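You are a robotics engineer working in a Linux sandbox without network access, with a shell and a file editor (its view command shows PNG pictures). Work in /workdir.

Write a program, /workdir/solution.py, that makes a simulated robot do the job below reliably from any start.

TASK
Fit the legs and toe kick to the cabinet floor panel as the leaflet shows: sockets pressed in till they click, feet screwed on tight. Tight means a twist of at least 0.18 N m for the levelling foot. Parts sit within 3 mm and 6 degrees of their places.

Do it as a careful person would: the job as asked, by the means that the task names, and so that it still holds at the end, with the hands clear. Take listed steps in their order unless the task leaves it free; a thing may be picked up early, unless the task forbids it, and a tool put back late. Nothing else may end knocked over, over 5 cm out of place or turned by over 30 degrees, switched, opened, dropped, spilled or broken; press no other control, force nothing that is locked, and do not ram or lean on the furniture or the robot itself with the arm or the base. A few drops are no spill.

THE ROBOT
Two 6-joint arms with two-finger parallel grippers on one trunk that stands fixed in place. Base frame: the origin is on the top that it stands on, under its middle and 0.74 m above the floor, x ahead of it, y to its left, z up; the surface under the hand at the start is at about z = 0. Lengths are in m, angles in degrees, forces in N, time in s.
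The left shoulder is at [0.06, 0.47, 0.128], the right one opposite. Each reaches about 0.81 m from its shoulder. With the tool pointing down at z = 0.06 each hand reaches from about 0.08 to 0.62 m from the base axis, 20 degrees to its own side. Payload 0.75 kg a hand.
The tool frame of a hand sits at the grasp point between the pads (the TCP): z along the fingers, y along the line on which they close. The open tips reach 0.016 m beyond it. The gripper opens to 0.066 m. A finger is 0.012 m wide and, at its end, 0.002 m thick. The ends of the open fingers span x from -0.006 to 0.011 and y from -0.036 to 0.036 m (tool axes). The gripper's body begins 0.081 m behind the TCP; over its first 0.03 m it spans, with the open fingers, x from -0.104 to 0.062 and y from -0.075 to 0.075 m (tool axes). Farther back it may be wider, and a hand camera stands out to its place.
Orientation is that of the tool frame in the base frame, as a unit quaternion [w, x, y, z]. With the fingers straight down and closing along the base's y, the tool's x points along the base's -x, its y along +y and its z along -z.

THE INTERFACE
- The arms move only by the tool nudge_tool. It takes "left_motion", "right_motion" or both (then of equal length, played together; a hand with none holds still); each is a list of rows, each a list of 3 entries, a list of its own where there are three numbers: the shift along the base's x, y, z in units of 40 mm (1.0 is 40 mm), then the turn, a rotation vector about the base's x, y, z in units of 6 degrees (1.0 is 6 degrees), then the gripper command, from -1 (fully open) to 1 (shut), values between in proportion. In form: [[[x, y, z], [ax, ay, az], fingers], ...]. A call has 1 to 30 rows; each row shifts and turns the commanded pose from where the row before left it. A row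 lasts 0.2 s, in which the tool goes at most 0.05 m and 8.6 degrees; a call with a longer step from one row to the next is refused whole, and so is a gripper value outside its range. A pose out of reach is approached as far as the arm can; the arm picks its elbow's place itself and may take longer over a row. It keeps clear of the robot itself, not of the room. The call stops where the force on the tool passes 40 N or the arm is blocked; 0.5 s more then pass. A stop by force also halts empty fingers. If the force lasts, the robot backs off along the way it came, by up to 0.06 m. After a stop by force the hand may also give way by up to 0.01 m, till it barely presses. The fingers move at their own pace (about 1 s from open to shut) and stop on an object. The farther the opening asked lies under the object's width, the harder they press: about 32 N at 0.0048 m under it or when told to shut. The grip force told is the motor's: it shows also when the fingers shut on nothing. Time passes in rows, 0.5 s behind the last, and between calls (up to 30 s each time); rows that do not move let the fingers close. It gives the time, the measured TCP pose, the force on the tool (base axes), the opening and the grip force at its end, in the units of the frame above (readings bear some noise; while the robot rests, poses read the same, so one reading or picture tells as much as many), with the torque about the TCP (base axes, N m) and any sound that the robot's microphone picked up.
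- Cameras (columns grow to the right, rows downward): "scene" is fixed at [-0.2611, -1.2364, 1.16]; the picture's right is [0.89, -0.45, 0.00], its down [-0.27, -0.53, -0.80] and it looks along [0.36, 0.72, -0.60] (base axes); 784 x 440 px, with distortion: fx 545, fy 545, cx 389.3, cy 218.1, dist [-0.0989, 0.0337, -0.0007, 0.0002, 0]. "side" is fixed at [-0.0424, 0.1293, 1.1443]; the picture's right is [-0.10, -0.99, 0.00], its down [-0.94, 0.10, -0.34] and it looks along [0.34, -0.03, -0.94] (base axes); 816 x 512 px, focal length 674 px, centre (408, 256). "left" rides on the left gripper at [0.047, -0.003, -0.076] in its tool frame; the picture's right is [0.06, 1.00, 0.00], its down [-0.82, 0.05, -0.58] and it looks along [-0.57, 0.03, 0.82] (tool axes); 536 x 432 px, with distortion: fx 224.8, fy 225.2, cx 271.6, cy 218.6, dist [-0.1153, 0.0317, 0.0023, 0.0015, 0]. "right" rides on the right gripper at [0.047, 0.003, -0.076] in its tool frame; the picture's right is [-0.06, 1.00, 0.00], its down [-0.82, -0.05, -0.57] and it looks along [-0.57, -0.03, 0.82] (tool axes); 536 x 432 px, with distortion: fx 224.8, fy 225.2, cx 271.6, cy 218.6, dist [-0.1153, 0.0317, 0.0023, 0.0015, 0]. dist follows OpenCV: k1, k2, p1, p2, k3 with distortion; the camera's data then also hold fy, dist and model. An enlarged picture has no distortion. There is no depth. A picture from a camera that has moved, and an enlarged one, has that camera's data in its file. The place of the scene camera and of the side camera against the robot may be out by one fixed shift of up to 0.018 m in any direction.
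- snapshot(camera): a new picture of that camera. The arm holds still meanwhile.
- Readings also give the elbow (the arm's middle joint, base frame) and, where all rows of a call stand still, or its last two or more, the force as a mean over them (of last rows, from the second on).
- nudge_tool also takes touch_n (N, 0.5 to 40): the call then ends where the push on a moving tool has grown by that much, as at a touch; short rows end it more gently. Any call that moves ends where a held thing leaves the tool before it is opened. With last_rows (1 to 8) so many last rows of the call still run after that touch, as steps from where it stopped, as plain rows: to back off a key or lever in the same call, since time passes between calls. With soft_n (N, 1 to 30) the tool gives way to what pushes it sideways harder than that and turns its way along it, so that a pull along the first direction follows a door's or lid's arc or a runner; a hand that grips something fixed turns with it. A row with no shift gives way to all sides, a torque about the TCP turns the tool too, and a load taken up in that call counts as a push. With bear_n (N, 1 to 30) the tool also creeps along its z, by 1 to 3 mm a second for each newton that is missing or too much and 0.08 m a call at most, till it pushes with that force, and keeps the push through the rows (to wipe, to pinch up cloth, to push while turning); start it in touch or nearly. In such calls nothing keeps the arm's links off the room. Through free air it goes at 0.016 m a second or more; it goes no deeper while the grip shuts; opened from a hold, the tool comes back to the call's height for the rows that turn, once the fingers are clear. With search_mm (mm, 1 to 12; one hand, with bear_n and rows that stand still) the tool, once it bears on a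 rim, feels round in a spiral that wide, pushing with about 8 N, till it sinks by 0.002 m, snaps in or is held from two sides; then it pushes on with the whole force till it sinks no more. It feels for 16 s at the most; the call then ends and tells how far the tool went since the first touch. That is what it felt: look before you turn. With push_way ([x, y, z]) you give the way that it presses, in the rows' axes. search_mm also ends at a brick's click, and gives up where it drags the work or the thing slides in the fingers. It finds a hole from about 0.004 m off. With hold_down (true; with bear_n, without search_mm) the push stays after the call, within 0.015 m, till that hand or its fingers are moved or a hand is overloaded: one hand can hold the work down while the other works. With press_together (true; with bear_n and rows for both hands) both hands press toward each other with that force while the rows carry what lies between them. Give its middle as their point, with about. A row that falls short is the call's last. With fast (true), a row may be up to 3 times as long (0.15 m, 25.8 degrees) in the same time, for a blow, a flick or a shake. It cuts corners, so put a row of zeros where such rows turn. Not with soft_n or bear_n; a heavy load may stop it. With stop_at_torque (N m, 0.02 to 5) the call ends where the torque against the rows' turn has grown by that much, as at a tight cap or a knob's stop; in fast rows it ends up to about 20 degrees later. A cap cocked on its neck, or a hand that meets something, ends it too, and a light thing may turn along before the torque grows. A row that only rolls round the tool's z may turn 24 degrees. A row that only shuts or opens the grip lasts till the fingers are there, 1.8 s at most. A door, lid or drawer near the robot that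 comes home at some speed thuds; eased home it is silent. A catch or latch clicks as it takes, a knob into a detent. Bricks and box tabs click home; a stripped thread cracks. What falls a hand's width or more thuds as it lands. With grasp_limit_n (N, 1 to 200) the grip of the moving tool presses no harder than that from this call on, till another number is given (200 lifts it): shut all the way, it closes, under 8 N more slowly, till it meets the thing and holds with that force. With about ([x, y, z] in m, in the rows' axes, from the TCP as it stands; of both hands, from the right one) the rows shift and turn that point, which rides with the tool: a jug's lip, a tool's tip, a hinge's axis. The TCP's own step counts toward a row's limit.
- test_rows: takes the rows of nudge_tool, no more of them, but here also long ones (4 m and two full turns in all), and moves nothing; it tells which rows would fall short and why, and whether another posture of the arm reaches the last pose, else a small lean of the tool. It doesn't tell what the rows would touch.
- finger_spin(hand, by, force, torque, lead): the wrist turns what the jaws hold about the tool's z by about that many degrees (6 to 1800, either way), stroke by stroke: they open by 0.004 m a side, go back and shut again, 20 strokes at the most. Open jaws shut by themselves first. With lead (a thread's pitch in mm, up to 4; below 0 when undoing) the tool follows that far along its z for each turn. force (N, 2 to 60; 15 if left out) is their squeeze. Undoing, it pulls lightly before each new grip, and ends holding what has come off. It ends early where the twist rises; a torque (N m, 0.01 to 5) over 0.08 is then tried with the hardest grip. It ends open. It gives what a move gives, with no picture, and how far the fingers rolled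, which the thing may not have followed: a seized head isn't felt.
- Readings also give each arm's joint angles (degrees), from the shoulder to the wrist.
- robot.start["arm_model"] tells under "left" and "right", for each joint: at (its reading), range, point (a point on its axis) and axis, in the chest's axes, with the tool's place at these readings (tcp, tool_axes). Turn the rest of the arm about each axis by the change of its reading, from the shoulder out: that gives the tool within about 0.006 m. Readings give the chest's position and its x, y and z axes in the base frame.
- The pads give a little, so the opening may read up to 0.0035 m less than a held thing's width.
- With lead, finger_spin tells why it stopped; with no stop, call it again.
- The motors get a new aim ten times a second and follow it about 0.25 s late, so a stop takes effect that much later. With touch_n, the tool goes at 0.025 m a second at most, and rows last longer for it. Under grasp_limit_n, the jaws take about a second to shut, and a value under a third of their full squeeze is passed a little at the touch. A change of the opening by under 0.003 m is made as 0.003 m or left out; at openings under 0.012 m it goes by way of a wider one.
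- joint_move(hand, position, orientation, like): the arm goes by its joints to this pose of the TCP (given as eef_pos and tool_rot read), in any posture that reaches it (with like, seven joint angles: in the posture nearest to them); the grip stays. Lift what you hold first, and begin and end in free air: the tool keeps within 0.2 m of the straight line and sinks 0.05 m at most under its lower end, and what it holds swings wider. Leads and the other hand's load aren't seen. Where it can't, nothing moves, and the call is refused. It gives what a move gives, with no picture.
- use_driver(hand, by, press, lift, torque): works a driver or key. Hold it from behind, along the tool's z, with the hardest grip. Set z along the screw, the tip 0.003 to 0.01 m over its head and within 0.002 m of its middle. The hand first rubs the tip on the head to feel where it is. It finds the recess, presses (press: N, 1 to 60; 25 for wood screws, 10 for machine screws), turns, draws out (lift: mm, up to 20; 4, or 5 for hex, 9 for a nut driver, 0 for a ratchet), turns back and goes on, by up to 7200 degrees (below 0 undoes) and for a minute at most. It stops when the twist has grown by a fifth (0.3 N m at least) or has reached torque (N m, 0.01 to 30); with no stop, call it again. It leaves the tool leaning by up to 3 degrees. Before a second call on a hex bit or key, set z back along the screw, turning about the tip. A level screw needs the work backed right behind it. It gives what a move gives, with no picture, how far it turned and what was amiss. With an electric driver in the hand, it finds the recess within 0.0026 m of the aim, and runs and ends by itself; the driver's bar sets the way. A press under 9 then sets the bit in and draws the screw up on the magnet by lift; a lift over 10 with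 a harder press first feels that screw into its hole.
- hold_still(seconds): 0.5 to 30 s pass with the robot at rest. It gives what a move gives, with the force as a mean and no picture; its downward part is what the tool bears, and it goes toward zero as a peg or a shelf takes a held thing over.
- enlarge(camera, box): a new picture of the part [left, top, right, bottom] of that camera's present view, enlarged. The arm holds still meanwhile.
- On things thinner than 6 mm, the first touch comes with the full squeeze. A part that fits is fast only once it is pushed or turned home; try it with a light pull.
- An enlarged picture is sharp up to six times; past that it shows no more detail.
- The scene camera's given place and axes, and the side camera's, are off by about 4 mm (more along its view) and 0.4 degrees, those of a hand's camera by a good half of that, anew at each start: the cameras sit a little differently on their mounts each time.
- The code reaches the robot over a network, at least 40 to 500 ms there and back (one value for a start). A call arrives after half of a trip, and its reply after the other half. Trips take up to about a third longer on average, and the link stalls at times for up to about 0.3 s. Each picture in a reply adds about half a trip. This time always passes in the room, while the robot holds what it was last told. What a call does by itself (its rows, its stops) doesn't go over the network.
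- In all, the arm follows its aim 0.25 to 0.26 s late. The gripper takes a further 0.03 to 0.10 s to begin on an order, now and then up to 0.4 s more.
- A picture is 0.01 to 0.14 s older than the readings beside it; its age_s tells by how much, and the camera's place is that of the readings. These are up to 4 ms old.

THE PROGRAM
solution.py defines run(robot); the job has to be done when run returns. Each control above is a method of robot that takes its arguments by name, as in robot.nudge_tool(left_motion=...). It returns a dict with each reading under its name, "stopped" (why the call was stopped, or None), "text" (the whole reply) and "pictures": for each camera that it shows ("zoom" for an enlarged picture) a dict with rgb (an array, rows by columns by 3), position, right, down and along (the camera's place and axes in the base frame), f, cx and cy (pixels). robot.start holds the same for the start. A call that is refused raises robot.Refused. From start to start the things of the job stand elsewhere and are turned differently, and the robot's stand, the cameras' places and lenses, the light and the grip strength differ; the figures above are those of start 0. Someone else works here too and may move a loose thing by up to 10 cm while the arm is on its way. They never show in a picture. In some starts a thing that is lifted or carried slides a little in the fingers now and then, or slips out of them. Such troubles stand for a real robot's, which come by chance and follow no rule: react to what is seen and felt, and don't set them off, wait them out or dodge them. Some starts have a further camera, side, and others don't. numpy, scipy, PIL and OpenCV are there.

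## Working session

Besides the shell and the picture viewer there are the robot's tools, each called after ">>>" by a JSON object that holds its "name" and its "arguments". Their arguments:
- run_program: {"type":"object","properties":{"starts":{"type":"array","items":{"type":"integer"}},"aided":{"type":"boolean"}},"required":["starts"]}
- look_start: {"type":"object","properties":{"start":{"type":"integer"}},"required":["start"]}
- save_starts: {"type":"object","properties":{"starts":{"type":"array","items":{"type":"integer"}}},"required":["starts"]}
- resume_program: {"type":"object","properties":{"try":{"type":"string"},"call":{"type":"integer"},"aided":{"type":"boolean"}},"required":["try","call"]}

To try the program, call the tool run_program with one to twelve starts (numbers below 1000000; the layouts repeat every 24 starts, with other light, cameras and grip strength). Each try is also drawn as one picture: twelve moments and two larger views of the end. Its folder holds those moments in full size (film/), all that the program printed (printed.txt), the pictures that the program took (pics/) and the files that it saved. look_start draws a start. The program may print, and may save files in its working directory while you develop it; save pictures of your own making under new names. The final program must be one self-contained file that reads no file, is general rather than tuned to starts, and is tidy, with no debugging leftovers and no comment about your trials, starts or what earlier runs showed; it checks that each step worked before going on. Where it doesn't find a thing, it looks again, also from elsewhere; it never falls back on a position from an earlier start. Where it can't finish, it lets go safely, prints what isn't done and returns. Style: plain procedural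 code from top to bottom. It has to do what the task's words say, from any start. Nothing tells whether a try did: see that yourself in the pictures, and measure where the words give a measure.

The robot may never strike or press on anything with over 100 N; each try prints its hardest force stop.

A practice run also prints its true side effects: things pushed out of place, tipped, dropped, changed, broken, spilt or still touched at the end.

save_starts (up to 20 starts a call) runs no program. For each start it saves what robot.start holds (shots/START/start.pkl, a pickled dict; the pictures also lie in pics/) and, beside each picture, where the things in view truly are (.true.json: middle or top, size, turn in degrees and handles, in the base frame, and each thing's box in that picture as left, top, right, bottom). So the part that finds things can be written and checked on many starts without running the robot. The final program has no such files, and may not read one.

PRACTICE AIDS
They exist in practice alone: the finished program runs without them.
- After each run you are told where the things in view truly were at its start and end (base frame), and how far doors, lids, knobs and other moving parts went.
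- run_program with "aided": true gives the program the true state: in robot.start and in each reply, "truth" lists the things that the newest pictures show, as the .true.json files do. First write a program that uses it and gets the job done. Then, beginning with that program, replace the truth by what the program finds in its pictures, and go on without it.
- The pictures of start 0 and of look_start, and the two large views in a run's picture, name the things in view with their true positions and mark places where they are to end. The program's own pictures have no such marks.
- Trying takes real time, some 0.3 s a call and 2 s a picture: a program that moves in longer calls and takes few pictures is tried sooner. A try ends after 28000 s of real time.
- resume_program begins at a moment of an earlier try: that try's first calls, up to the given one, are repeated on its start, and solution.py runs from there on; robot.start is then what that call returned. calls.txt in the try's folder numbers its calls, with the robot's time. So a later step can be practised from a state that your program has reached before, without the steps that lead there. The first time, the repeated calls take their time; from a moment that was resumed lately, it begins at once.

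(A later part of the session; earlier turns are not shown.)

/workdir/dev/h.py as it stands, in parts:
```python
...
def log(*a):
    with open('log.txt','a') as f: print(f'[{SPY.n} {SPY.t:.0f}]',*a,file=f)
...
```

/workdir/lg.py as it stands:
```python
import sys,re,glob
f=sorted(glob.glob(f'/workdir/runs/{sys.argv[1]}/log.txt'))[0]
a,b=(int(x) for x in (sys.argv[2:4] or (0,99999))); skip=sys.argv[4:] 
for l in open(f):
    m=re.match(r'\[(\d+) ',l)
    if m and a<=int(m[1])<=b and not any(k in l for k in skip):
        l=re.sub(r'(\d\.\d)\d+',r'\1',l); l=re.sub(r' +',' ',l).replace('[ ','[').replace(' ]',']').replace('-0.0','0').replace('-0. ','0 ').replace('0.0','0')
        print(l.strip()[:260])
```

>>> {"name": "run_program", "arguments": {"starts": [97,98,105,106,107,108,110,113,114,115,116,117]}}

```text
start 97: the program ran to its end; ended at 1146 s after 651 calls; force stops 0; side effects: none; picture: runs/038_start97/film.png
truly, at the start (base frame, m): cabinet floor panel middle [0.34, 0.15, 0.009], turned -90.0 degrees; square leg middle [0.229, -0.166, 0.044], turned -93.0 degrees; square leg middle [0.506, -0.209, 0.044], turned 114.0 degrees; square leg middle [0.417, -0.09, 0.044], turned -104.0 degrees; square leg middle [0.158, 0.13, 0.044], turned -31.0 degrees; toe kick clip middle [0.505, 0.376, 0.015], turned -176.0 degrees; toe kick clip middle [0.43, 0.383, 0.015], turned -89.0 degrees; toe kick board middle [0.413, 0.644, 0.046], turned -5.0 degrees; leg socket middle [0.536, 0.487, 0.018], turned 30.0 degrees; levelling foot middle [0.305, -0.248, 0.018], turned -122.0 degrees; leg socket middle [0.215, 0.404, 0.018], turned -165.0 degrees; levelling foot middle [0.499, -0.085, 0.018], turned 1.0 degrees; leg socket middle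 [0.33, 0.399, 0.018], turned 140.0 degrees; levelling foot middle [0.278, -0.071, 0.018], turned -155.0 degrees; leg socket middle [0.271, 0.52, 0.018], turned -91.0 degrees; levelling foot middle [0.419, -0.273, 0.018], turned -30.0 degrees
truly, at the end (base frame, m): cabinet floor panel middle [0.341, 0.15, 0.009], turned -90.0 degrees; square leg middle [0.353, 0.025, 0.068], turned -92.0 degrees; square leg middle [0.243, 0.025, 0.068], turned 178.0 degrees; square leg middle [0.243, 0.275, 0.068], turned -92.0 degrees; square leg middle [0.353, 0.275, 0.068], turned -2.0 degrees; toe kick clip middle [0.366, 0.025, 0.059], turned -91.0 degrees; toe kick clip middle [0.366, 0.275, 0.059], turned -91.0 degrees; toe kick board middle [0.401, 0.15, 0.064], turned -90.0 degrees; leg socket middle [0.353, 0.275, 0.027], turned 0.0 degrees; levelling foot middle [0.243, 0.025, 0.108], turned -79.0 degrees; leg socket middle [0.243, 0.025, 0.027], turned 180.0 degrees; levelling foot middle [0.353, 0.025, 0.108], turned 2.0 degrees; leg socket middle [0.243, 0.275, 0.027], turned 90.0 degrees; levelling foot middle [0.243, 0.275, 0.108], turned -158.0 degrees; leg socket middle [0.353, 0.025, 0.027], turned 180.0 degrees; levelling foot middle [0.353, 0.275, 0.108], turned 55.0 degrees

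start 98: the program ran to its end; ended at 1605 s after 829 calls; force stops 0; side effects: none; picture: runs/038_start98/film.png
truly, at the start (base frame, m): cabinet floor panel middle [0.317, -0.071, 0.009], turned -178.0 degrees; square leg middle [0.301, -0.5, 0.044], turned 141.0 degrees; square leg middle [0.434, -0.367, 0.044], turned -103.0 degrees; square leg middle [0.271, -0.278, 0.044], turned -10.0 degrees; square leg middle [0.139, -0.327, 0.044], turned -108.0 degrees; toe kick clip middle [0.487, 0.143, 0.015], turned -18.0 degrees; toe kick clip middle [0.605, 0.237, 0.015], turned 70.0 degrees; toe kick board middle [0.401, 0.467, 0.046], turned 35.0 degrees; leg socket middle [0.189, 0.192, 0.018], turned -88.0 degrees; levelling foot middle [0.551, -0.417, 0.018], turned -10.0 degrees; leg socket middle [0.197, 0.311, 0.018], turned 42.0 degrees; levelling foot middle [0.427, -0.48, 0.018], turned 68.0 degrees; leg socket middle [0.333, 0.149, 0.018], turned 61.0 degrees; levelling foot middle [0.448, -0.294, 0.018], turned 108.0 degrees; leg socket middle [0.358, 0.28, 0.018], turned -117.0 degrees; levelling foot middle [0.289, -0.409, 0.018], turned -144.0 degrees
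truly, at the end (base frame, m): cabinet floor panel middle [0.316, -0.069, 0.009], turned -178.0 degrees; square leg middle [0.441, -0.077, 0.068], turned -180.0 degrees; square leg middle [0.191, -0.085, 0.068], turned 1.0 degrees; square leg middle [0.437, 0.033, 0.068], turned -89.0 degrees; square leg middle [0.188, 0.025, 0.068], turned -89.0 degrees; toe kick clip middle [0.191, -0.098, 0.059], turned -180.0 degrees; toe kick clip middle [0.441, -0.089, 0.059], turned -180.0 degrees; toe kick board middle [0.317, -0.129, 0.064], turned -178.0 degrees; leg socket middle [0.437, 0.033, 0.027], turned -88.0 degrees; levelling foot middle [0.188, 0.025, 0.108], turned 80.0 degrees; leg socket middle [0.188, 0.025, 0.027], turned 2.0 degrees; levelling foot middle [0.191, -0.085, 0.108], turned 160.0 degrees; leg socket middle [0.441, -0.077, 0.027], turned 92.0 degrees; levelling foot middle [0.437, 0.033, 0.108], turned 108.0 degrees; leg socket middle [0.191, -0.085, 0.027], turned -178.0 degrees; levelling foot middle [0.441, -0.077, 0.108], turned -101.0 degrees

start 105: the program ran to its end; ended at 1760 s after 836 calls; force stops 0; side effects: none; picture: runs/038_start105/film.png
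truly, at the start (base frame, m): cabinet floor panel middle [0.34, -0.05, 0.009], turned -90.0 degrees; square leg middle [0.202, -0.47, 0.044], turned -32.0 degrees; square leg middle [0.446, -0.285, 0.044], turned 43.0 degrees; square leg middle [0.502, -0.271, 0.044], turned 13.0 degrees; square leg middle [0.054, -0.273, 0.044], turned -107.0 degrees; toe kick clip middle [0.242, 0.196, 0.015], turned 156.0 degrees; toe kick clip middle [0.341, 0.266, 0.015], turned 36.0 degrees; toe kick board middle [0.518, 0.174, 0.046], turned 89.0 degrees; leg socket middle [0.116, 0.141, 0.018], turned 114.0 degrees; levelling foot middle [0.487, -0.395, 0.018], turned 86.0 degrees; leg socket middle [0.139, 0.255, 0.018], turned 3.0 degrees; levelling foot middle [0.32, -0.522, 0.018], turned -17.0 degrees; leg socket middle [0.251, 0.455, 0.018], turned -149.0 degrees; levelling foot middle [0.574, -0.408, 0.018], turned 97.0 degrees; leg socket middle [0.471, 0.468, 0.018], turned 158.0 degrees; levelling foot middle [0.119, -0.184, 0.018], turned 162.0 degrees
truly, at the end (base frame, m): cabinet floor panel middle [0.341, -0.049, 0.009], turned -90.0 degrees; square leg middle [0.354, 0.075, 0.068], turned -2.0 degrees; square leg middle [0.244, 0.076, 0.068], turned 89.0 degrees; square leg middle [0.242, -0.174, 0.068], turned 88.0 degrees; square leg middle [0.352, -0.174, 0.068], turned 178.0 degrees; toe kick clip middle [0.366, 0.075, 0.059], turned -91.0 degrees; toe kick clip middle [0.365, -0.175, 0.059], turned -92.0 degrees; toe kick board middle [0.4, -0.05, 0.064], turned -91.0 degrees; leg socket middle [0.352, -0.175, 0.027], turned 90.0 degrees; levelling foot middle [0.352, -0.174, 0.108], turned 127.0 degrees; leg socket middle [0.242, -0.174, 0.027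], turned 0.0 degrees; levelling foot middle [0.242, -0.174, 0.108], turned 26.0 degrees; leg socket middle [0.354, 0.075, 0.027], turned 180.0 degrees; levelling foot middle [0.244, 0.077, 0.108], turned 99.0 degrees; leg socket middle [0.244, 0.076, 0.027], turned 90.0 degrees; levelling foot middle [0.354, 0.076, 0.108], turned -154.0 degrees

start 106: the program ran to its end; ended at 1964 s after 890 calls; force stops 0; side effects: none; picture: runs/038_start106/film.png
truly, at the start (base frame, m): cabinet floor panel middle [0.293, 0.052, 0.009], turned 180.0 degrees; square leg middle [0.367, -0.301, 0.044], turned -21.0 degrees; square leg middle [0.442, -0.138, 0.044], turned -42.0 degrees; square leg middle [0.201, -0.137, 0.044], turned 33.0 degrees; square leg middle [0.206, -0.255, 0.044], turned 119.0 degrees; toe kick clip middle [0.419, 0.339, 0.015], turned -146.0 degrees; toe kick clip middle [0.387, 0.239, 0.015], turned -81.0 degrees; toe kick board middle [0.423, 0.513, 0.046], turned -2.0 degrees; leg socket middle [0.173, 0.278, 0.018], turned 95.0 degrees; levelling foot middle [0.199, -0.377, 0.018], turned -108.0 degrees; leg socket middle [0.216, 0.438, 0.018], turned -153.0 degrees; levelling foot middle [0.347, -0.162, 0.018], turned -136.0 degrees; leg socket middle [0.297, 0.279, 0.018], turned -117.0 degrees; levelling foot middle [0.536, -0.363, 0.018], turned -61.0 degrees; leg socket middle [0.511, 0.396, 0.018], turned 64.0 degrees; levelling foot middle [0.418, -0.408, 0.018], turned -13.0 degrees
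truly, at the end (base frame, m): cabinet floor panel middle [0.295, 0.053, 0.009], turned 180.0 degrees; square leg middle [0.421, 0.15, 0.068], turned 88.0 degrees; square leg middle [0.169, 0.04, 0.069], turned -1.0 degrees; square leg middle [0.419, 0.039, 0.069], turned 89.0 degrees; square leg middle [0.171, 0.151, 0.068], turned 178.0 degrees; toe kick clip middle [0.169, 0.028, 0.06], turned 177.0 degrees; toe kick clip middle [0.419, 0.026, 0.06], turned 176.0 degrees; toe kick board middle [0.291, -0.008, 0.064], turned 180.0 degrees; leg socket middle [0.17, 0.041, 0.027], turned 90.0 degrees; levelling foot middle [0.419, 0.037, 0.109], turned 26.0 degrees; leg socket middle [0.42, 0.04, 0.027], turned 180.0 degrees; levelling foot middle [0.168, 0.038, 0.109], turned -91.0 degrees; leg socket middle [0.171, 0.151, 0.027], turned 180.0 degrees; levelling foot middle [0.171, 0.151, 0.108], turned 28.0 degrees; leg socket middle [0.421, 0.15, 0.027], turned 0.0 degrees; levelling foot middle [0.421, 0.15, 0.108], turned 122.0 degrees

start 107: the program ran to its end; ended at 1269 s after 654 calls; force stops 0; side effects: none; picture: runs/038_start107/film.png
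truly, at the start (base frame, m): cabinet floor panel middle [0.34, 0.1, 0.009], turned -90.0 degrees; square leg middle [0.102, 0.084, 0.044], turned 102.0 degrees; square leg middle [0.042, -0.14, 0.044], turned 141.0 degrees; square leg middle [0.517, 0.033, 0.044], turned -40.0 degrees; square leg middle [0.159, 0.162, 0.044], turned 153.0 degrees; toe kick clip middle [0.524, 0.363, 0.015], turned 2.0 degrees; toe kick clip middle [0.472, 0.439, 0.015], turned -80.0 degrees; toe kick board middle [0.372, 0.577, 0.046], turned -16.0 degrees; leg socket middle [0.243, 0.383, 0.018], turned -151.0 degrees; levelling foot middle [0.222, -0.273, 0.018], turned -143.0 degrees; leg socket middle [0.454, 0.358, 0.018], turned 92.0 degrees; levelling foot middle [0.307, -0.235, 0.018], turned -97.0 degrees; leg socket middle [0.345, 0.326, 0.018], turned -115.0 degrees; levelling foot middle [0.347, -0.335, 0.018], turned -132.0 degrees; leg socket middle [0.343, 0.447, 0.018], turned -128.0 degrees; levelling foot middle [0.466, -0.191, 0.018], turned -113.0 degrees
truly, at the end (base frame, m): cabinet floor panel middle [0.338, 0.102, 0.009], turned -90.0 degrees; square leg middle [0.239, -0.022, 0.068], turned 88.0 degrees; square leg middle [0.349, -0.023, 0.068], turned 178.0 degrees; square leg middle [0.351, 0.227, 0.068], turned -2.0 degrees; square leg middle [0.241, 0.228, 0.068], turned 178.0 degrees; toe kick clip middle [0.361, -0.023, 0.059], turned -92.0 degrees; toe kick clip middle [0.364, 0.227, 0.059], turned -92.0 degrees; toe kick board middle [0.397, 0.102, 0.064], turned -90.0 degrees; leg socket middle [0.351, 0.227, 0.027], turned 180.0 degrees; levelling foot middle [0.349, -0.022, 0.108], turned -147.0 degrees; leg socket middle [0.349, -0.023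, 0.027], turned 90.0 degrees; levelling foot middle [0.239, -0.022, 0.108], turned -54.0 degrees; leg socket middle [0.239, -0.022, 0.027], turned 180.0 degrees; levelling foot middle [0.241, 0.228, 0.108], turned 134.0 degrees; leg socket middle [0.241, 0.228, 0.027], turned 180.0 degrees; levelling foot middle [0.351, 0.227, 0.108], turned 154.0 degrees

start 108: the program ran to its end; ended at 1329 s after 736 calls; force stops 0; side effects: none; picture: runs/038_start108/film.png
truly, at the start (base frame, m): cabinet floor panel middle [0.378, 0.046, 0.009], turned -89.0 degrees; square leg middle [0.119, -0.212, 0.044], turned -106.0 degrees; square leg middle [0.437, -0.233, 0.044], turned -72.0 degrees; square leg middle [0.18, -0.051, 0.044], turned 76.0 degrees; square leg middle [0.397, -0.179, 0.044], turned 0.0 degrees; toe kick clip middle [0.121, 0.148, 0.015], turned 148.0 degrees; toe kick clip middle [0.533, 0.318, 0.015], turned -27.0 degrees; toe kick board middle [0.38, 0.47, 0.056], turned 0.0 degrees; leg socket middle [0.054, 0.254, 0.018], turned -173.0 degrees; levelling foot middle [0.378, -0.378, 0.018], turned 25.0 degrees; leg socket middle [0.231, 0.279, 0.018], turned -86.0 degrees; levelling foot middle [0.204, -0.317, 0.018], turned -162.0 degrees; leg socket middle [0.373, 0.361, 0.018], turned 110.0 degrees; levelling foot middle [0.284, -0.195, 0.018], turned -101.0 degrees; leg socket middle [0.324, 0.577, 0.018], turned 115.0 degrees; levelling foot middle [0.579, -0.357, 0.018], turned -176.0 degrees
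truly, at the end (base frame, m): cabinet floor panel middle [0.378, 0.047, 0.009], turned -89.0 degrees; square leg middle [0.392, -0.077, 0.068], turned -91.0 degrees; square leg middle [0.388, 0.173, 0.068], turned 89.0 degrees; square leg middle [0.282, -0.079, 0.068], turned 89.0 degrees; square leg middle [0.278, 0.171, 0.068], turned 0.0 degrees; toe kick clip middle [0.401, 0.173, 0.059], turned -91.0 degrees; toe kick clip middle [0.405, -0.077, 0.059], turned -91.0 degrees; toe kick board middle [0.438, 0.048, 0.064], turned -89.0 degrees; leg socket middle [0.282, -0.079, 0.027], turned -179.0 degrees; levelling foot middle [0.388, 0.173, 0.108], turned 159.0 degrees; leg socket middle [0.278, 0.171, 0.027], turned -89.0 degrees; levelling foot middle [0.282, -0.079, 0.108], turned -163.0 degrees; leg socket middle [0.388, 0.173, 0.027], turned 91.0 degrees; levelling foot middle [0.392, -0.077, 0.108], turned -103.0 degrees; leg socket middle [0.392, -0.077, 0.027], turned -89.0 degrees; levelling foot middle [0.278, 0.171, 0.108], turned 47.0 degrees

start 110: the program ran to its end; ended at 1469 s after 706 calls; force stops 0; side effects: none; picture: runs/038_start110/film.png
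truly, at the start (base frame, m): cabinet floor panel middle [0.266, 0.06, 0.009], turned 0.0 degrees; square leg middle [0.058, -0.299, 0.044], turned 66.0 degrees; square leg middle [0.31, -0.185, 0.044], turned 86.0 degrees; square leg middle [0.539, -0.312, 0.044], turned 101.0 degrees; square leg middle [0.266, -0.242, 0.044], turned 18.0 degrees; toe kick clip middle [0.481, 0.222, 0.015], turned 169.0 degrees; toe kick clip middle [0.467, 0.562, 0.015], turned 122.0 degrees; toe kick board middle [0.38, 0.47, 0.056], turned 0.0 degrees; leg socket middle [0.281, 0.273, 0.018], turned 39.0 degrees; levelling foot middle [0.159, -0.195, 0.018], turned 88.0 degrees; leg socket middle [0.132, 0.308, 0.018], turned -62.0 degrees; levelling foot middle [0.487, -0.393, 0.018], turned 93.0 degrees; leg socket middle [0.302, 0.377, 0.018], turned 178.0 degrees; levelling foot middle [0.268, -0.372, 0.018], turned -95.0 degrees; leg socket middle [0.277, 0.562, 0.018], turned 68.0 degrees; levelling foot middle [0.465, -0.207, 0.018], turned -170.0 degrees
truly, at the end (base frame, m): cabinet floor panel middle [0.266, 0.059, 0.009], turned 0.0 degrees; square leg middle [0.39, -0.039, 0.068], turned 88.0 degrees; square leg middle [0.391, 0.071, 0.068], turned 89.0 degrees; square leg middle [0.14, -0.038, 0.068], turned 178.0 degrees; square leg middle [0.141, 0.072, 0.068], turned 88.0 degrees; toe kick clip middle [0.141, 0.085, 0.059], turned -2.0 degrees; toe kick clip middle [0.391, 0.083, 0.059], turned -2.0 degrees; toe kick board middle [0.267, 0.118, 0.064], turned 0.0 degrees; leg socket middle [0.141, 0.072, 0.027], turned 0.0 degrees; levelling foot middle [0.141, 0.072, 0.108], turned 86.0 degrees; leg socket middle [0.14, -0.038, 0.027], turned -90.0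 degrees; levelling foot middle [0.14, -0.038, 0.108], turned -178.0 degrees; leg socket middle [0.39, -0.039, 0.027], turned 0.0 degrees; levelling foot middle [0.391, 0.071, 0.108], turned -144.0 degrees; leg socket middle [0.391, 0.071, 0.027], turned 90.0 degrees; levelling foot middle [0.39, -0.039, 0.108], turned -174.0 degrees

start 113: the program ran to its end; ended at 1304 s after 705 calls; force stops 0; side effects: none; picture: runs/038_start113/film.png
truly, at the start (base frame, m): cabinet floor panel middle [0.32, -0.036, 0.009], turned -90.0 degrees; square leg middle [0.498, -0.222, 0.044], turned 11.0 degrees; square leg middle [0.203, -0.415, 0.044], turned 59.0 degrees; square leg middle [0.142, -0.176, 0.044], turned 26.0 degrees; square leg middle [0.466, -0.444, 0.044], turned 172.0 degrees; toe kick clip middle [0.3, 0.47, 0.015], turned -94.0 degrees; toe kick clip middle [0.436, 0.249, 0.015], turned 168.0 degrees; toe kick board middle [0.38, 0.37, 0.056], turned 0.0 degrees; leg socket middle [0.086, 0.146, 0.018], turned 40.0 degrees; levelling foot middle [0.345, -0.276, 0.018], turned -2.0 degrees; leg socket middle [0.251, 0.18, 0.018], turned 173.0 degrees; levelling foot middle [0.303, -0.471, 0.018], turned -98.0 degrees; leg socket middle [0.356, 0.204, 0.018], turned -84.0 degrees; levelling foot middle [0.427, -0.376, 0.018], turned 9.0 degrees; leg socket middle [0.312, 0.309, 0.018], turned -90.0 degrees; levelling foot middle [0.587, -0.264, 0.018], turned -80.0 degrees
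truly, at the end (base frame, m): cabinet floor panel middle [0.321, -0.037, 0.009], turned -90.0 degrees; square leg middle [0.333, -0.162, 0.068], turned 89.0 degrees; square leg middle [0.332, 0.088, 0.068], turned 89.0 degrees; square leg middle [0.222, 0.087, 0.068], turned 89.0 degrees; square leg middle [0.223, -0.163, 0.068], turned -92.0 degrees; toe kick clip middle [0.345, -0.163, 0.059], turned -91.0 degrees; toe kick clip middle [0.345, 0.087, 0.059], turned -91.0 degrees; toe kick board middle [0.38, -0.038, 0.064], turned -90.0 degrees; leg socket middle [0.333, -0.162, 0.027], turned 90.0 degrees; levelling foot middle [0.223, -0.163, 0.108], turned -5.0 degrees; leg socket middle [0.222, 0.087, 0.027], turned -180.0 degrees; levelling foot middle [0.333, -0.162, 0.108], turned -56.0 degrees; leg socket middle [0.332, 0.088, 0.027], turned -90.0 degrees; levelling foot middle [0.332, 0.088, 0.108], turned 142.0 degrees; leg socket middle [0.223, -0.163, 0.027], turned 90.0 degrees; levelling foot middle [0.222, 0.087, 0.108], turned 55.0 degrees

start 114: the program ran to its end; ended at 1262 s after 684 calls; force stops 0; side effects: none; picture: runs/038_start114/film.png
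truly, at the start (base frame, m): cabinet floor panel middle [0.329, 0.129, 0.009], turned -90.0 degrees; square leg middle [0.245, -0.222, 0.044], turned -162.0 degrees; square leg middle [0.431, -0.088, 0.044], turned 28.0 degrees; square leg middle [0.149, -0.187, 0.044], turned -24.0 degrees; square leg middle [0.342, -0.201, 0.044], turned -120.0 degrees; toe kick clip middle [0.429, 0.682, 0.015], turned 41.0 degrees; toe kick clip middle [0.433, 0.431, 0.015], turned 155.0 degrees; toe kick board middle [0.38, 0.57, 0.056], turned 0.0 degrees; leg socket middle [0.302, 0.362, 0.018], turned -21.0 degrees; levelling foot middle [0.159, -0.264, 0.018], turned 129.0 degrees; leg socket middle [0.239, 0.443, 0.018], turned 87.0 degrees; levelling foot middle [0.258, -0.327, 0.018], turned 23.0 degrees; leg socket middle [0.024, 0.247, 0.018], turned -147.0 degrees; levelling foot middle [0.277, -0.103, 0.018], turned -52.0 degrees; leg socket middle [0.324, 0.455, 0.018], turned -106.0 degrees; levelling foot middle [0.486, -0.203, 0.018], turned -96.0 degrees
truly, at the end (base frame, m): cabinet floor panel middle [0.33, 0.128, 0.009], turned -90.0 degrees; square leg middle [0.232, 0.254, 0.068], turned -92.0 degrees; square leg middle [0.342, 0.253, 0.068], turned 88.0 degrees; square leg middle [0.231, 0.004, 0.068], turned -2.0 degrees; square leg middle [0.341, 0.003, 0.068], turned -91.0 degrees; toe kick clip middle [0.354, 0.253, 0.059], turned -92.0 degrees; toe kick clip middle [0.354, 0.003, 0.059], turned -91.0 degrees; toe kick board middle [0.388, 0.128, 0.064], turned -90.0 degrees; leg socket middle [0.231, 0.004, 0.027], turned -90.0 degrees; levelling foot middle [0.232, 0.254, 0.108], turned 127.0 degrees; leg socket middle [0.341, 0.003,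 0.027], turned 90.0 degrees; levelling foot middle [0.231, 0.004, 0.108], turned 66.0 degrees; leg socket middle [0.232, 0.254, 0.027], turned -90.0 degrees; levelling foot middle [0.342, 0.253, 0.108], turned -10.0 degrees; leg socket middle [0.342, 0.253, 0.027], turned 180.0 degrees; levelling foot middle [0.341, 0.003, 0.108], turned -99.0 degrees

start 115: the program ran to its end; ended at 1351 s after 678 calls; force stops 0; side effects: none; picture: runs/038_start115/film.png
truly, at the start (base frame, m): cabinet floor panel middle [0.359, 0.131, 0.009], turned -91.0 degrees; square leg middle [0.1, -0.055, 0.044], turned 3.0 degrees; square leg middle [0.528, -0.105, 0.044], turned -176.0 degrees; square leg middle [0.125, 0.039, 0.044], turned -165.0 degrees; square leg middle [0.238, -0.103, 0.044], turned 73.0 degrees; toe kick clip middle [0.454, 0.425, 0.015], turned 165.0 degrees; toe kick clip middle [0.349, 0.365, 0.015], turned -54.0 degrees; toe kick board middle [0.38, 0.57, 0.056], turned 0.0 degrees; leg socket middle [0.533, 0.651, 0.018], turned 13.0 degrees; levelling foot middle [0.064, -0.154, 0.018], turned -28.0 degrees; leg socket middle [0.154, 0.209, 0.018], turned -40.0 degrees; levelling foot middle [0.23, -0.337, 0.018], turned 11.0 degrees; leg socket middle [0.607, 0.507, 0.018], turned 131.0 degrees; levelling foot middle [0.459, -0.113, 0.018], turned 172.0 degrees; leg socket middle [0.282, 0.486, 0.018], turned -75.0 degrees; levelling foot middle [0.335, -0.188, 0.018], turned 95.0 degrees
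truly, at the end (base frame, m): cabinet floor panel middle [0.36, 0.132, 0.009], turned -91.0 degrees; square leg middle [0.265, 0.259, 0.068], turned -3.0 degrees; square leg middle [0.37, 0.007, 0.068], turned -91.0 degrees; square leg middle [0.375, 0.257, 0.068], turned -92.0 degrees; square leg middle [0.26, 0.009, 0.068], turned 87.0 degrees; toe kick clip middle [0.387, 0.256, 0.059], turned -93.0 degrees; toe kick clip middle [0.383, 0.007, 0.059], turned -91.0 degrees; toe kick board middle [0.42, 0.131, 0.064], turned -91.0 degrees; leg socket middle [0.26, 0.009, 0.027], turned -1.0 degrees; levelling foot middle [0.26, 0.009, 0.108], turned -30.0 degrees; leg socket middle [0.265, 0.259, 0.027], turned -1.0 degrees; levelling foot middle [0.266, 0.258, 0.109], turned -81.0 degrees; leg socket middle [0.37, 0.007, 0.027], turned -91.0 degrees; levelling foot middle [0.375, 0.257, 0.108], turned 34.0 degrees; leg socket middle [0.375, 0.257, 0.027], turned -91.0 degrees; levelling foot middle [0.37, 0.007, 0.108], turned 95.0 degrees

start 116: the program ran to its end; ended at 1348 s after 776 calls; force stops 0; side effects: none; picture: runs/038_start116/film.png
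truly, at the start (base frame, m): cabinet floor panel middle [0.341, 0.048, 0.009], turned -91.0 degrees; square leg middle [0.148, -0.221, 0.044], turned 140.0 degrees; square leg middle [0.084, -0.265, 0.044], turned -171.0 degrees; square leg middle [0.523, 0.036, 0.044], turned -57.0 degrees; square leg middle [0.203, -0.163, 0.044], turned -144.0 degrees; toe kick clip middle [0.497, 0.308, 0.015], turned 136.0 degrees; toe kick clip middle [0.496, 0.397, 0.015], turned -126.0 degrees; toe kick board middle [0.38, 0.47, 0.056], turned 0.0 degrees; leg socket middle [0.145, 0.251, 0.018], turned -100.0 degrees; levelling foot middle [0.364, -0.464, 0.018], turned -47.0 degrees; leg socket middle [0.269, 0.273, 0.018], turned -172.0 degrees; levelling foot middle [0.59, -0.171, 0.018], turned 178.0 degrees; leg socket middle [0.336, 0.588, 0.018], turned -6.0 degrees; levelling foot middle [0.279, -0.177, 0.018], turned -98.0 degrees; leg socket middle [0.396, 0.292, 0.018], turned 0.0 degrees; levelling foot middle [0.387, -0.265, 0.018], turned 130.0 degrees
truly, at the end (base frame, m): cabinet floor panel middle [0.341, 0.047, 0.009], turned -91.0 degrees; square leg middle [0.242, -0.077, 0.068], turned 178.0 degrees; square leg middle [0.353, -0.078, 0.068], turned 179.0 degrees; square leg middle [0.355, 0.172, 0.068], turned -91.0 degrees; square leg middle [0.245, 0.173, 0.068], turned 178.0 degrees; toe kick clip middle [0.368, 0.172, 0.059], turned -91.0 degrees; toe kick clip middle [0.366, -0.078, 0.059], turned -91.0 degrees; toe kick board middle [0.402, 0.046, 0.064], turned -90.0 degrees; leg socket middle [0.245, 0.173, 0.027], turned -91.0 degrees; levelling foot middle [0.353, -0.078, 0.108], turned -5.0 degrees; leg socket middle [0.355, 0.172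, 0.027], turned 179.0 degrees; levelling foot middle [0.245, 0.173, 0.108], turned 175.0 degrees; leg socket middle [0.352, -0.078, 0.027], turned -91.0 degrees; levelling foot middle [0.355, 0.172, 0.108], turned 34.0 degrees; leg socket middle [0.242, -0.077, 0.027], turned -91.0 degrees; levelling foot middle [0.242, -0.077, 0.108], turned 126.0 degrees

start 117: the program ran to its end; ended at 1544 s after 803 calls; force stops 0; side effects: none; picture: runs/038_start117/film.png
truly, at the start (base frame, m): cabinet floor panel middle [0.319, -0.066, 0.009], turned 166.0 degrees; square leg middle [0.51, -0.32, 0.044], turned -12.0 degrees; square leg middle [0.29, -0.52, 0.044], turned -124.0 degrees; square leg middle [0.567, -0.36, 0.044], turned -127.0 degrees; square leg middle [0.232, -0.312, 0.044], turned 103.0 degrees; toe kick clip middle [0.15, 0.255, 0.015], turned -73.0 degrees; toe kick clip middle [0.609, 0.227, 0.015], turned -169.0 degrees; toe kick board middle [0.38, 0.37, 0.056], turned 0.0 degrees; leg socket middle [0.256, 0.189, 0.018], turned -91.0 degrees; levelling foot middle [0.487, -0.436, 0.018], turned -2.0 degrees; leg socket middle [0.23, 0.454, 0.018], turned 160.0 degrees; levelling foot middle [0.211, -0.556, 0.018], turned 72.0 degrees; leg socket middle [0.394, 0.206, 0.018], turned -89.0 degrees; levelling foot middle [0.021, -0.175, 0.018], turned -96.0 degrees; leg socket middle [0.06, 0.153, 0.018], turned -15.0 degrees; levelling foot middle [0.302, -0.363, 0.018], turned 103.0 degrees
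truly, at the end (base frame, m): cabinet floor panel middle [0.317, -0.063, 0.009], turned 165.0 degrees; square leg middle [0.22, 0.063, 0.068], turned 74.0 degrees; square leg middle [0.193, -0.043, 0.068], turned -15.0 degrees; square leg middle [0.462, 0.001, 0.068], turned -105.0 degrees; square leg middle [0.435, -0.106, 0.068], turned 164.0 degrees; toe kick clip middle [0.189, -0.055, 0.059], turned 164.0 degrees; toe kick clip middle [0.431, -0.118, 0.059], turned 164.0 degrees; toe kick board middle [0.301, -0.121, 0.064], turned 165.0 degrees; leg socket middle [0.193, -0.043, 0.027], turned -105.0 degrees; levelling foot middle [0.193, -0.043, 0.108], turned 71.0 degrees; leg socket middle [0.462, 0.001, 0.027], turned 165.0 degrees; levelling foot middle [0.462, 0.001, 0.108], turned -123.0 degrees; leg socket middle [0.22, 0.063, 0.027], turned -105.0 degrees; levelling foot middle [0.435, -0.106, 0.108], turned -159.0 degrees; leg socket middle [0.435, -0.106, 0.027], turned -15.0 degrees; levelling foot middle [0.22, 0.063, 0.108], turned 131.0 degrees
```

```bash
cd /workdir; grep -E 'lost|failed|dropped|sweep|no plan|seated board|centre board' runs/038_*/log.txt | cut -c10-160 | sed 's/  */ /g'; cat runs/038_*/printed.txt
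```

```text
start105/log.txt:[72 193] sweep again
start105/log.txt:[326 648] lost leg [ 0.21 -0.47 0. ]
start105/log.txt:[337 686] lost leg [ 0.21 -0.47 0. ]
start105/log.txt:[349 729] lost leg [ 0.21 -0.47 0. ]
start105/log.txt:[539 1095] seated board 0 True [ 1.79 2.73 -1.18 0.04 -0.06 0.23] None
start105/log.txt:[541 1103] lost foot [ 0.58 -0.41 0. ]
start105/log.txt:[833 1753] centre board 0 [ 0.61 -0.17 -0.39 0.03 0.03 -0.1 ] None None
start106/log.txt:[65 183] lost socket [ 0.17 0.28 -0. ]
start106/log.txt:[159 363] lost socket [ 0.22 0.44 -0. ]
start106/log.txt:[456 948] seated board 0 True [-3.29 -0.46 -1.76 -0.04 -0.01 -0.07] None
start106/log.txt:[790 1776] centre board 0 [-3.06 -0.63 -1.91 0.01 0.02 0.03] None None
start106/log.txt:[831 1851] centre board 0 [-4.14 -1.52 -2.21 -0.03 0.04 0.44] None None
start106/log.txt:[866 1916] centre board 0 [-4.09 -1.79 -2.38 -0.01 0.04 0.51] None None
start107/log.txt:[379 653] seated board 0 True [-0.22 4.37 -2.53 0.02 0.11 -0.34] None
start107/log.txt:[651 1262] centre board 0 [ 0.31 -0.61 -1.31 -0.05 0.03 0.02] None None
start108/log.txt:[450 753] seated board 0 True [ 1.18 2.49 -1.23 -0.01 0.02 -0.06] None
start108/log.txt:[733 1323] centre board 0 [ 1.59 -0.01 -1.97 0.03 0.07 -0.08] None None
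start110/log.txt:[121 260] lost socket [ 0.3 0.38 -0. ]
start110/log.txt:[425 798] seated board 0 True [ 0.62 -0.98 -0.4 0.04 -0.01 -0.03] None
start110/log.txt:[703 1460] centre board 0 [ 0.92 -1.08 -0.36 0.03 0.01 0.01] None None
start113/log.txt:[431 747] seated board 0 True [ 1.04 1.6 -1.09 -0.04 -0.05 0. ] None
start113/log.txt:[702 1297] centre board 0 [ 0.6 0.51 -0.83 -0.02 0.06 -0.31] None None
start114/log.txt:[394 670] seated board 0 False [-0.15 4. -1.79 0.04 -0.06 -0.21] None
start114/log.txt:[409 694] seated board 0 True [-0.31 3.69 -1.51 0.01 0. -0.17] None
start114/log.txt:[681 1256] centre board 0 [-0.27 -0.23 -0.28 0. 0.1 0.24] None None
start115/log.txt:[359 640] seated board 0 True [ 1.15 3.03 -0.94 -0.05 -0.03 -0.12] None
start115/log.txt:[675 1345] centre board 0 [ 0.81 -0.46 0.68 -0.03 0.06 -0.08] None None
start116/log.txt:[493 752] seated board 0 True [ 1.86 0.03 -0.84 0.04 -0.18 0.06] None
start116/log.txt:[773 1342] centre board 0 [ 0.67 -0.21 0.12 -0.02 0.08 0.3 ] None None
start117/log.txt:[467 805] seated board 0 True [-3.67 0.23 -0.43 -0.01 0.03 -0.98] None
start117/log.txt:[800 1538] centre board 0 [-0.62 -0.2 -0.55 0.01 0.03 -0.11] None None
start97/log.txt:[64 152] lost socket [0.54 0.49 0. ]
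start97/log.txt:[380 615] seated board 0 True [ 1.39 0.81 -0.09 0.03 0.02 0.2 ] None
start97/log.txt:[648 1140] centre board 0 [ 0.71 -0.22 0.07 -0.05 0.11 0.1 ] None None
start98/log.txt:[502 866] seated board 0 True [ 1.32 -0.41 0.74 0.08 0.04 0.39] None
start98/log.txt:[826 1597] centre board 0 [ 0.11 -0.02 0.68 0.07 0.01 0.22] None None
```

```bash
cd /workdir; n=$(grep screwed runs/038_start106/log.txt | tail -1 | sed 's/\[\([0-9]*\) .*/\1/'); python lg.py 038_start106 $n 9999 checkpoint 'left foot' | sed 's/None//g' | cut -c1-170
```

```text
[775 1750] panel True 0.9 0.6 [0.4 -0.3 0.7 0 0 0]
[775 1750] screwed True 1088 0.8 True 
[778 1755] panel True 1.0 0.7 [-0.1 -0.3 0 0.1 0 0]
[778 1755] centre foot 2 [0.1 0.3 -9.2 0 0 -0.]  
[781 1760] panel True 0.9 0.5 [0.1 0 -0.2 -0.1 0 0]
[781 1760] centre foot 0 [0 0 -8.8 0 0 0.]  
[784 1767] panel True 0.9 0.6 [-0.6 0 -0.2 0 0 0]
[784 1767] centre foot 1 [0.1 0 -8.8 0. 0 0.]  
[787 1772] panel True 1.0 0.6 [-0.1 0 0 0 0 0]
[787 1772] centre foot 3 [0.3 -0.2 -8.6 0 0 0.]  
[789 1776] across 1.3 [2.7 1.2 -1.7 0.1 0.4 0] [0.9 1.0 1.0 1.0 1.3 1.2 1.0 1.0 1.0]
[790 1776] panel True 0.8 0.6 [0 -0.4 0.1 0 0 0]
[790 1776] centre board 0 [-3.0 -0.6 -1.9 0 0 0]  
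[792 1781] across 1.3 [-0.3 -0.1 -0.1 0 0.1 -0.1] [0.9 1.0 1.3 1.3 1.3 1.3 1.0 1.0 1.]
[794 1787] seen board 0.8 [2.5 2.0 0.9 0 0 0] 0.8
[796 1791] settle [0.8 -0.4 -5.5] [0.6 0.6 0] [-0.3 0.5 0.3 0 0 -0.2]
[797 1793] settle [-0.7 0.7 -7.8] [0.8 0.3 0] [-0.2 0.5 -0.3 0 0 -0.1]
[798 1794] settle [-0.4 0.3 -2.2] [0 0 -0.1] [0.3 0.4 0.3 0 0 0.1]
[799 1796] settle [-0.6 0.7 -2.2] [0.1 0 -0.1] [0.3 -0.5 0.3 0 0 -0.2]
[800 1797] settle [-1.4 2.0 -2.1] [0.5 0.2 -0.1] [0.3 -0.5 0.3 0 0 -0.2]
[801 1799] settle [0.7 -0.4 2.7] [-0.3 0.1 0.2] [0.1 -0.5 0 0 0 -0.1]
[803 1802] gap 15.6 [0.1 -0.8 -0.5 -0.2 0 0]
[804 1802] load board 0.8 [1.4 -0.5 1.0 -0.2 0.7 -0.1] 0.8
[805 1802] panel False 1.2 0.9 [0 0.7 0 0 0 0]
[805 1802] held [3.2 -1.1 0 -0.2 0.7 -0.2]
[805 1802] settle [-3.2 1.1 0.] [0. 0 0.2] [-0.3 -0.5 -0.2 0 0 0.2]
[806 1806] settle [-0.5 -2.3 0] [0 0.1 0.] [0.3 0 -0.3 0 0 0.2]
[807 1807] settle [-0.4 -2.3 0] [0 0.1 0] [0.3 0 -0.3 0 0 -0.2]
[808 1808] settle [0 -1.4 0.1] [0.2 0 -0.] [0.2 0 -0.3 0 0 -0.2]
[809 1810] settle [0 -0.9 0.1] [0.4 0 0] [0.2 0 -0.3 0 0 -0.2]
[810 1812] settle [0 -0.7 0.1] [0.4 0 0] [0.3 0 -0.3 0 0 -0.2]
[815 1822] across 1.3 [3.7 2.3 -1.8 0.4 0.6 0.3] [0.9 0.9 1.0 1.0 1.3 1.2 1.0 1.0 1.]
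[816 1822] panel True 0.7 0.5 [0.1 -1.2 0 0 0 -0.1]
[816 1822] panel True 0.7 0.5 [0.1 -1.2 -0.1 0 0 -0.1]
[816 1822] panel True 0.7 0.5 [0.1 -1.2 -0.1 0 0 -0.1]
[816 1822] panel True 0.3 0.1 [345.6 -157.7 0 0 0 83.2]
[816 1822] panel True 0.1 0 [94.5 -115.5 0.3 0. 0 0]
[819 1829] panel True 1.0 0.7 [0.7 0.9 0.4 0 0 0.1]
[819 1829] centre foot 2 [0.1 0.1 -8.9 0. 0. 0.]  
[822 1835] panel True 0.9 0.6 [0 0 -0.1 0 0 0]
[822 1835] centre foot 0 [-0.9 -0.5 -8.2 0 0 -0.]  
[825 1842] panel True 0.9 0.7 [-0.5 0 0.1 0 0 0.1]
[825 1842] centre foot 1 [-0.1 -0.4 -9.1 0 0 0.]  
[828 1846] panel True 1.0 0.8 [-0.1 0.1 0.4 0 0 0]
[828 1846] centre foot 3 [0.3 -0.1 -9.3 0 0 -0.]  
[830 1851] across 1.3 [-0.1 1.5 -1.2 0.4 0.5 -0.1] [1.0 1.0 1.0 1.1 1.3 1.1 1.0 1.0 1.0]
[831 1851] panel True 0.9 0.5 [0 -0.6 -0.6 0 0 -0.1]
[831 1851] centre board 0 [-4.1 -1.5 -2.2 0 0 0.4]  
[833 1856] across 1.1 [-0.4 -0.5 -0.3 0 0.1 -0.3] [0.9 1.0 1.0 1.1 1.1 1.1 1.0 0.9 0.9]
[835 1862] seen board 0.7 [3.1 2.1 1.3 0 0 0] 0.7
[837 1866] settle [-1.7 0 -4.7] [0.4 0.3 -0.4] [-0.1 0.5 0.3 0 0 -0.2]
[838 1867] settle [-0.2 -1.4 2.1] [0.1 0 0.1] [0.3 0.5 -0.3 0 0 0]
[839 1869] settle [0.6 -2.9 2.5] [-0.7 -0.4 0] [0.3 0.4 -0.3 0 0 0.2]
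[840 1870] settle [-0.3 -0.6 1.8] [-0.1 -0.1 0] [0.3 -0.5 -0.3 0 0. 0.2]
[841 1872] gap 15.6 [0.7 -0.6 -1.3 -0.2 0 0]
[842 1872] load board 0.8 [1.3 -0.2 1.3 -0.3 0.5 0] 0.8
[843 1872] panel False 1.2 0.9 [-0.1 0.9 -0.2 0 0 0.1]
[843 1872] held [2.7 -1.2 0.1 -0.4 0.7 0]
[843 1872] settle [-2.7 1.2 0.] [0 0 0] [0.3 -0.5 -0.3 0 0. 0.2]
[844 1875] settle [0 -1.6 -0.3] [-0.4 -0.1 0] [0.1 0.1 -0.3 0 0 0]
[845 1876] settle [0.3 -1.2 -2.5] [-0.2 -0.2 0] [0.1 0.1 0 0 0 0.1]
[846 1878] settle [-0.3 -0.2 0] [0 0 -0.1] [0.3 0.1 0.3 0 0 0]
[850 1887] across 1.3 [4.2 2.2 -1.9 0.1 0.6 0.4] [0.9 1.0 1.0 1.3 1.3 1.3 1.0 1.0 1.0]
[851 1887] panel True 0.6 0.5 [-0.2 -0.3 0.9 0 0 0.3]
[851 1887] panel True 0.7 0.5 [-0.4 -0.2 1.0 0 0 0.3]
[851 1887] panel True 0.6 0.5 [-0.3 -0.2 0.9 0 0 0.3]
[851 1887] panel True 0.3 0.1 [339.3 -165.5 0.1 0 0 89.3]
[851 1887] panel True 0.1 0 [98.6 -126.6 0.1 0 0 5.1]
[854 1894] panel True 1.0 0.7 [0.8 0.1 -0.7 0 0. -0.3]
[854 1894] centre foot 2 [0.1 0.1 -8.9 0. 0 0.]  
[857 1899] panel True 0.9 0.6 [0.3 0 0.1 0 0 0]
[857 1899] centre foot 0 [-0.5 0.1 -8.5 0 0 -0.]  
[860 1906] panel True 1.0 0.7 [-0.6 -0.4 0 0 0 0]
[860 1906] centre foot 1 [-0.7 -1.3 -8.7 0 0 0.]  
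[863 1911] panel True 1.0 0.7 [0 0 1.2 0. 0 0]
[863 1911] centre foot 3 [0.2 -0.1 -10 0 0 0.]  
[865 1916] across 1.3 [-0.6 0.1 -0.7 0.2 0.5 0.2] [0.9 1.0 1.0 1.1 1.3 1.0 1.0 1.0 0.9]
[866 1916] panel True 0.7 0.5 [-0.1 0.1 -1.1 0 0 0]
[866 1916] panel True 0.7 0.5 [-0.1 0.1 -1.1 0 0. 0]
[866 1916] panel True 0.7 0.5 [-0.1 0.1 -1.1 0 0 0.]
[866 1916] panel True 0.3 0.1 [338.9 -166.0 -1.6 0 0 -88.1]
[866 1916] panel True 0.1 0 [96.5 -119.8 -1.5 0 0 2.6]
[866 1916] centre board 0 [-4.0 -1.7 -2.3 0 0 0.5]  
[868 1921] across 1.3 [-0.3 -0.2 -0.1 0 0.1 -0.2] [0.9 1.0 1.0 1.3 1.3 1.3 1.0 1.0 1.]
[870 1927] seen board 0.8 [2.8 1.9 0.6 0 0 0] 0.8
[872 1931] settle [0.7 -2.1 -3.9] [0 0 0] [-0.2 0.5 0.3 0 0 -0.1]
[873 1933] settle [-0.7 0.3 -1.5] [0.3 0.1 0] [0.3 0.5 -0.3 0 0 -0.1]
[874 1934] gap 15.6 [1.1 -0.7 1.4 -0.4 -0.2 0]
[875 1934] load board 0.8 [1.8 -0.1 1.6 -0.1 0.6 -0.1] 0.8
[876 1934] panel False 1.2 0.9 [0 0.2 -0.3 0 0 0]
[876 1934] held [3.0 -1.5 0.1 -0.1 0.8 0]
[876 1934] settle [-3.0 1.5 0.] [0 0. 0] [0.3 0.5 -0.3 0 0 -0.1]
[877 1937] settle [-0.5 -1.1 0] [0 0.2 -0.1] [0.3 -0.2 -0.2 0 0 0]
[878 1939] settle [-0.4 -1.4 -0.] [0.1 0.3 -0.1] [0.3 0 -0.3 0 0 -0.2]
[879 1941] settle [-0.4 -1.3 -0.] [0.2 0.2 -0.1] [0.3 0.1 -0.3 0 0 -0.2]
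[880 1942] settle [-0.3 -1.3 0] [0.3 0.1 0] [0.3 0.1 -0.3 0 0 -0.1]
[881 1944] settle [-0.5 -0.8 0] [0.5 0.1 0.] [0.3 0.1 -0.3 0 0 -0.1]
[886 1954] across 1.2 [4.1 2.8 -2.4 0.6 0.6 0.3] [0.9 0.9 0.8 0.8 1.1 1.2 0.9 0.9 0.9]
[887 1954] panel True 0.5 0.4 [-0.3 -2.2 0.3 0 0 0]
[887 1954] panel True 0.8 0.4 [-0.6 -2.8 0.3 0 0 0]
```

```bash
cd /workdir; cat > d8.py <<'EOF'
import glob,re,pickle,numpy as np
np.set_printoptions(suppress=True,precision=1,linewidth=200)
def vec(l): return np.array(re.findall(r'\[([^\]]*)\]',l)[1].split(),float)
def yaw_of(f): return np.arctan2(f[1,0]-f[0,1],f[0,0]+f[1,1])
R=[]
for d in sorted(glob.glob('runs/03[48]_*')):
    L=open(d+'/log.txt').read().split('\n')
    i=[k for k,l in enumerate(L) if 'seated board' in l][0]
    j=max(k for k in range(i) if 'plan board' in L[k]); relay=sum('plan board' in l for l in L[:i])
    seg=L[j:i+1]
    n=int(re.match(r'\[(\d+)',[l for l in seg if 'checkpoint over' in l][-1])[1])
    w=pickle.load(open(f'{d}/ck{n}.pkl','rb')); b=[t for t in w['things'] if t['kind']=='board'][0]
    ax0=b['origin'][:2,0]; ax1=w['panel']['pose'][:2,0]; ay1=w['panel']['pose'][:2,1]
    def at(v,ax,h): return (v[:2]+np.cross(v[3:]*np.pi/180,[0,0,h])[:2])@ax
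    seen=at(vec([l for l in seg if 'seen board' in l][-1]),ax0,46)
    load=sum(at(vec(l),ax1,46) for l in seg if 'load board' in l)
    pan=[vec(l)[:2]@ax1 for l in seg if 'panel False' in l][-1]
    s=vec(seg[-1]); ins=[l for l in seg if 'inserted' in l][-1].split('misses')[1].split()[0]
    last=vec([l for l in seg if '  in ' in l][-1])[:2]@ax1
    R.append((seen,load,pan,last,s[:2]@ax1))
    print(d[5:],relay,np.array(R[-1]),'across',round(s[:2]@ay1,1),'misses',ins)
R=np.array(R)
for name,e in (('now',R[:,4]),('less last',R[:,4]-R[:,3]),('no seen',R[:,4]-R[:,3]+R[:,0]),('no load',R[:,4]-R[:,3]+R[:,1]),('neither',R[:,4]-R[:,3]+R[:,0]+R[:,1])): print(name,np.sqrt((e**2).mean()).round(2),abs(e).max().round(1))
EOF
python d8.py
```

```text
034_start72 1 [ 0.2  0.   0.1 -0.4 -2.4] across -0.6 misses 0
034_start75 3 [ 0.2  1.4 -0.   1.6  1.1] across 0.2 misses 0
034_start76 1 [-1.3  0.2  0.3  0.7  2.5] across 0.3 misses 0
034_start77 3 [-0.8  0.6 -0.  -2.4 -1.2] across -1.3 misses 0
034_start78 1 [-0.7 -0.5 -0.5 -0.7  0. ] across 0.7 misses 0
034_start79 1 [ 0.7 -0.4 -0.1 -0.2 -3.7] across -0.5 misses 0
034_start80 1 [ 1.5 -0.6 -0.6  2.9  2.3] across 0.6 misses 0
034_start85 1 [ 1.3 -1.5 -0.  -0.6 -0.7] across -0.5 misses 0
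034_start87 1 [ 0.5  1.4 -0.   0.5 -0.8] across 0.5 misses 0
034_start88 1 [ 0.3  0.2 -0.3  0.7  0.4] across 0.4 misses 0
034_start94 1 [-0.4 -0.4 -0.2  1.1  1.4] across 0.1 misses 0
034_start95 1 [ 0.4 -0.8 -0.  -0.6 -0.6] across -0.7 misses 0
038_start105 2 [ 0.1  0.8 -0.  -2.9 -2.7] across 1.8 misses 0
038_start106 1 [-1.3 -1.4 -0.   1.3  3.3] across 0.5 misses 0
038_start107 1 [ 2.   1.6 -0.5  0.6 -4.4] across -0.2 misses 0
038_start108 1 [ 1.2  0.9  0.   4.  -2.5] across 1.2 misses 0
038_start110 1 [ 0.7 -1.  -0.2 -0.3  0.6] across -1.0 misses 0
038_start113 2 [-0.4  1.3  0.2 -2.  -1.6] across 1.0 misses 0
038_start114 1 [-0.9  1.5 -0.5 -1.3 -4. ] across -0.1 misses 0
038_start115 1 [ 4.8  0.1  0.2  1.4 -3. ] across 1.1 misses 0
038_start116 1 [ 0.9  1.  -0.   1.8 -0.1] across 1.9 misses 0
038_start117 2 [-2.3  0.8  0.1 -0.6  3.6] across 0.7 misses 0
038_start97 1 [ 1.2  1.2  0.4  2.6 -0.8] across 1.4 misses 0
038_start98 2 [ 0.4  0.3 -0.3  0.1 -1.3] across 0.5 misses 0
now 2.27 4.4
less last 2.54 6.4
no seen 1.79 5.2
no load 2.31 5.5
neither 1.5 4.2
```

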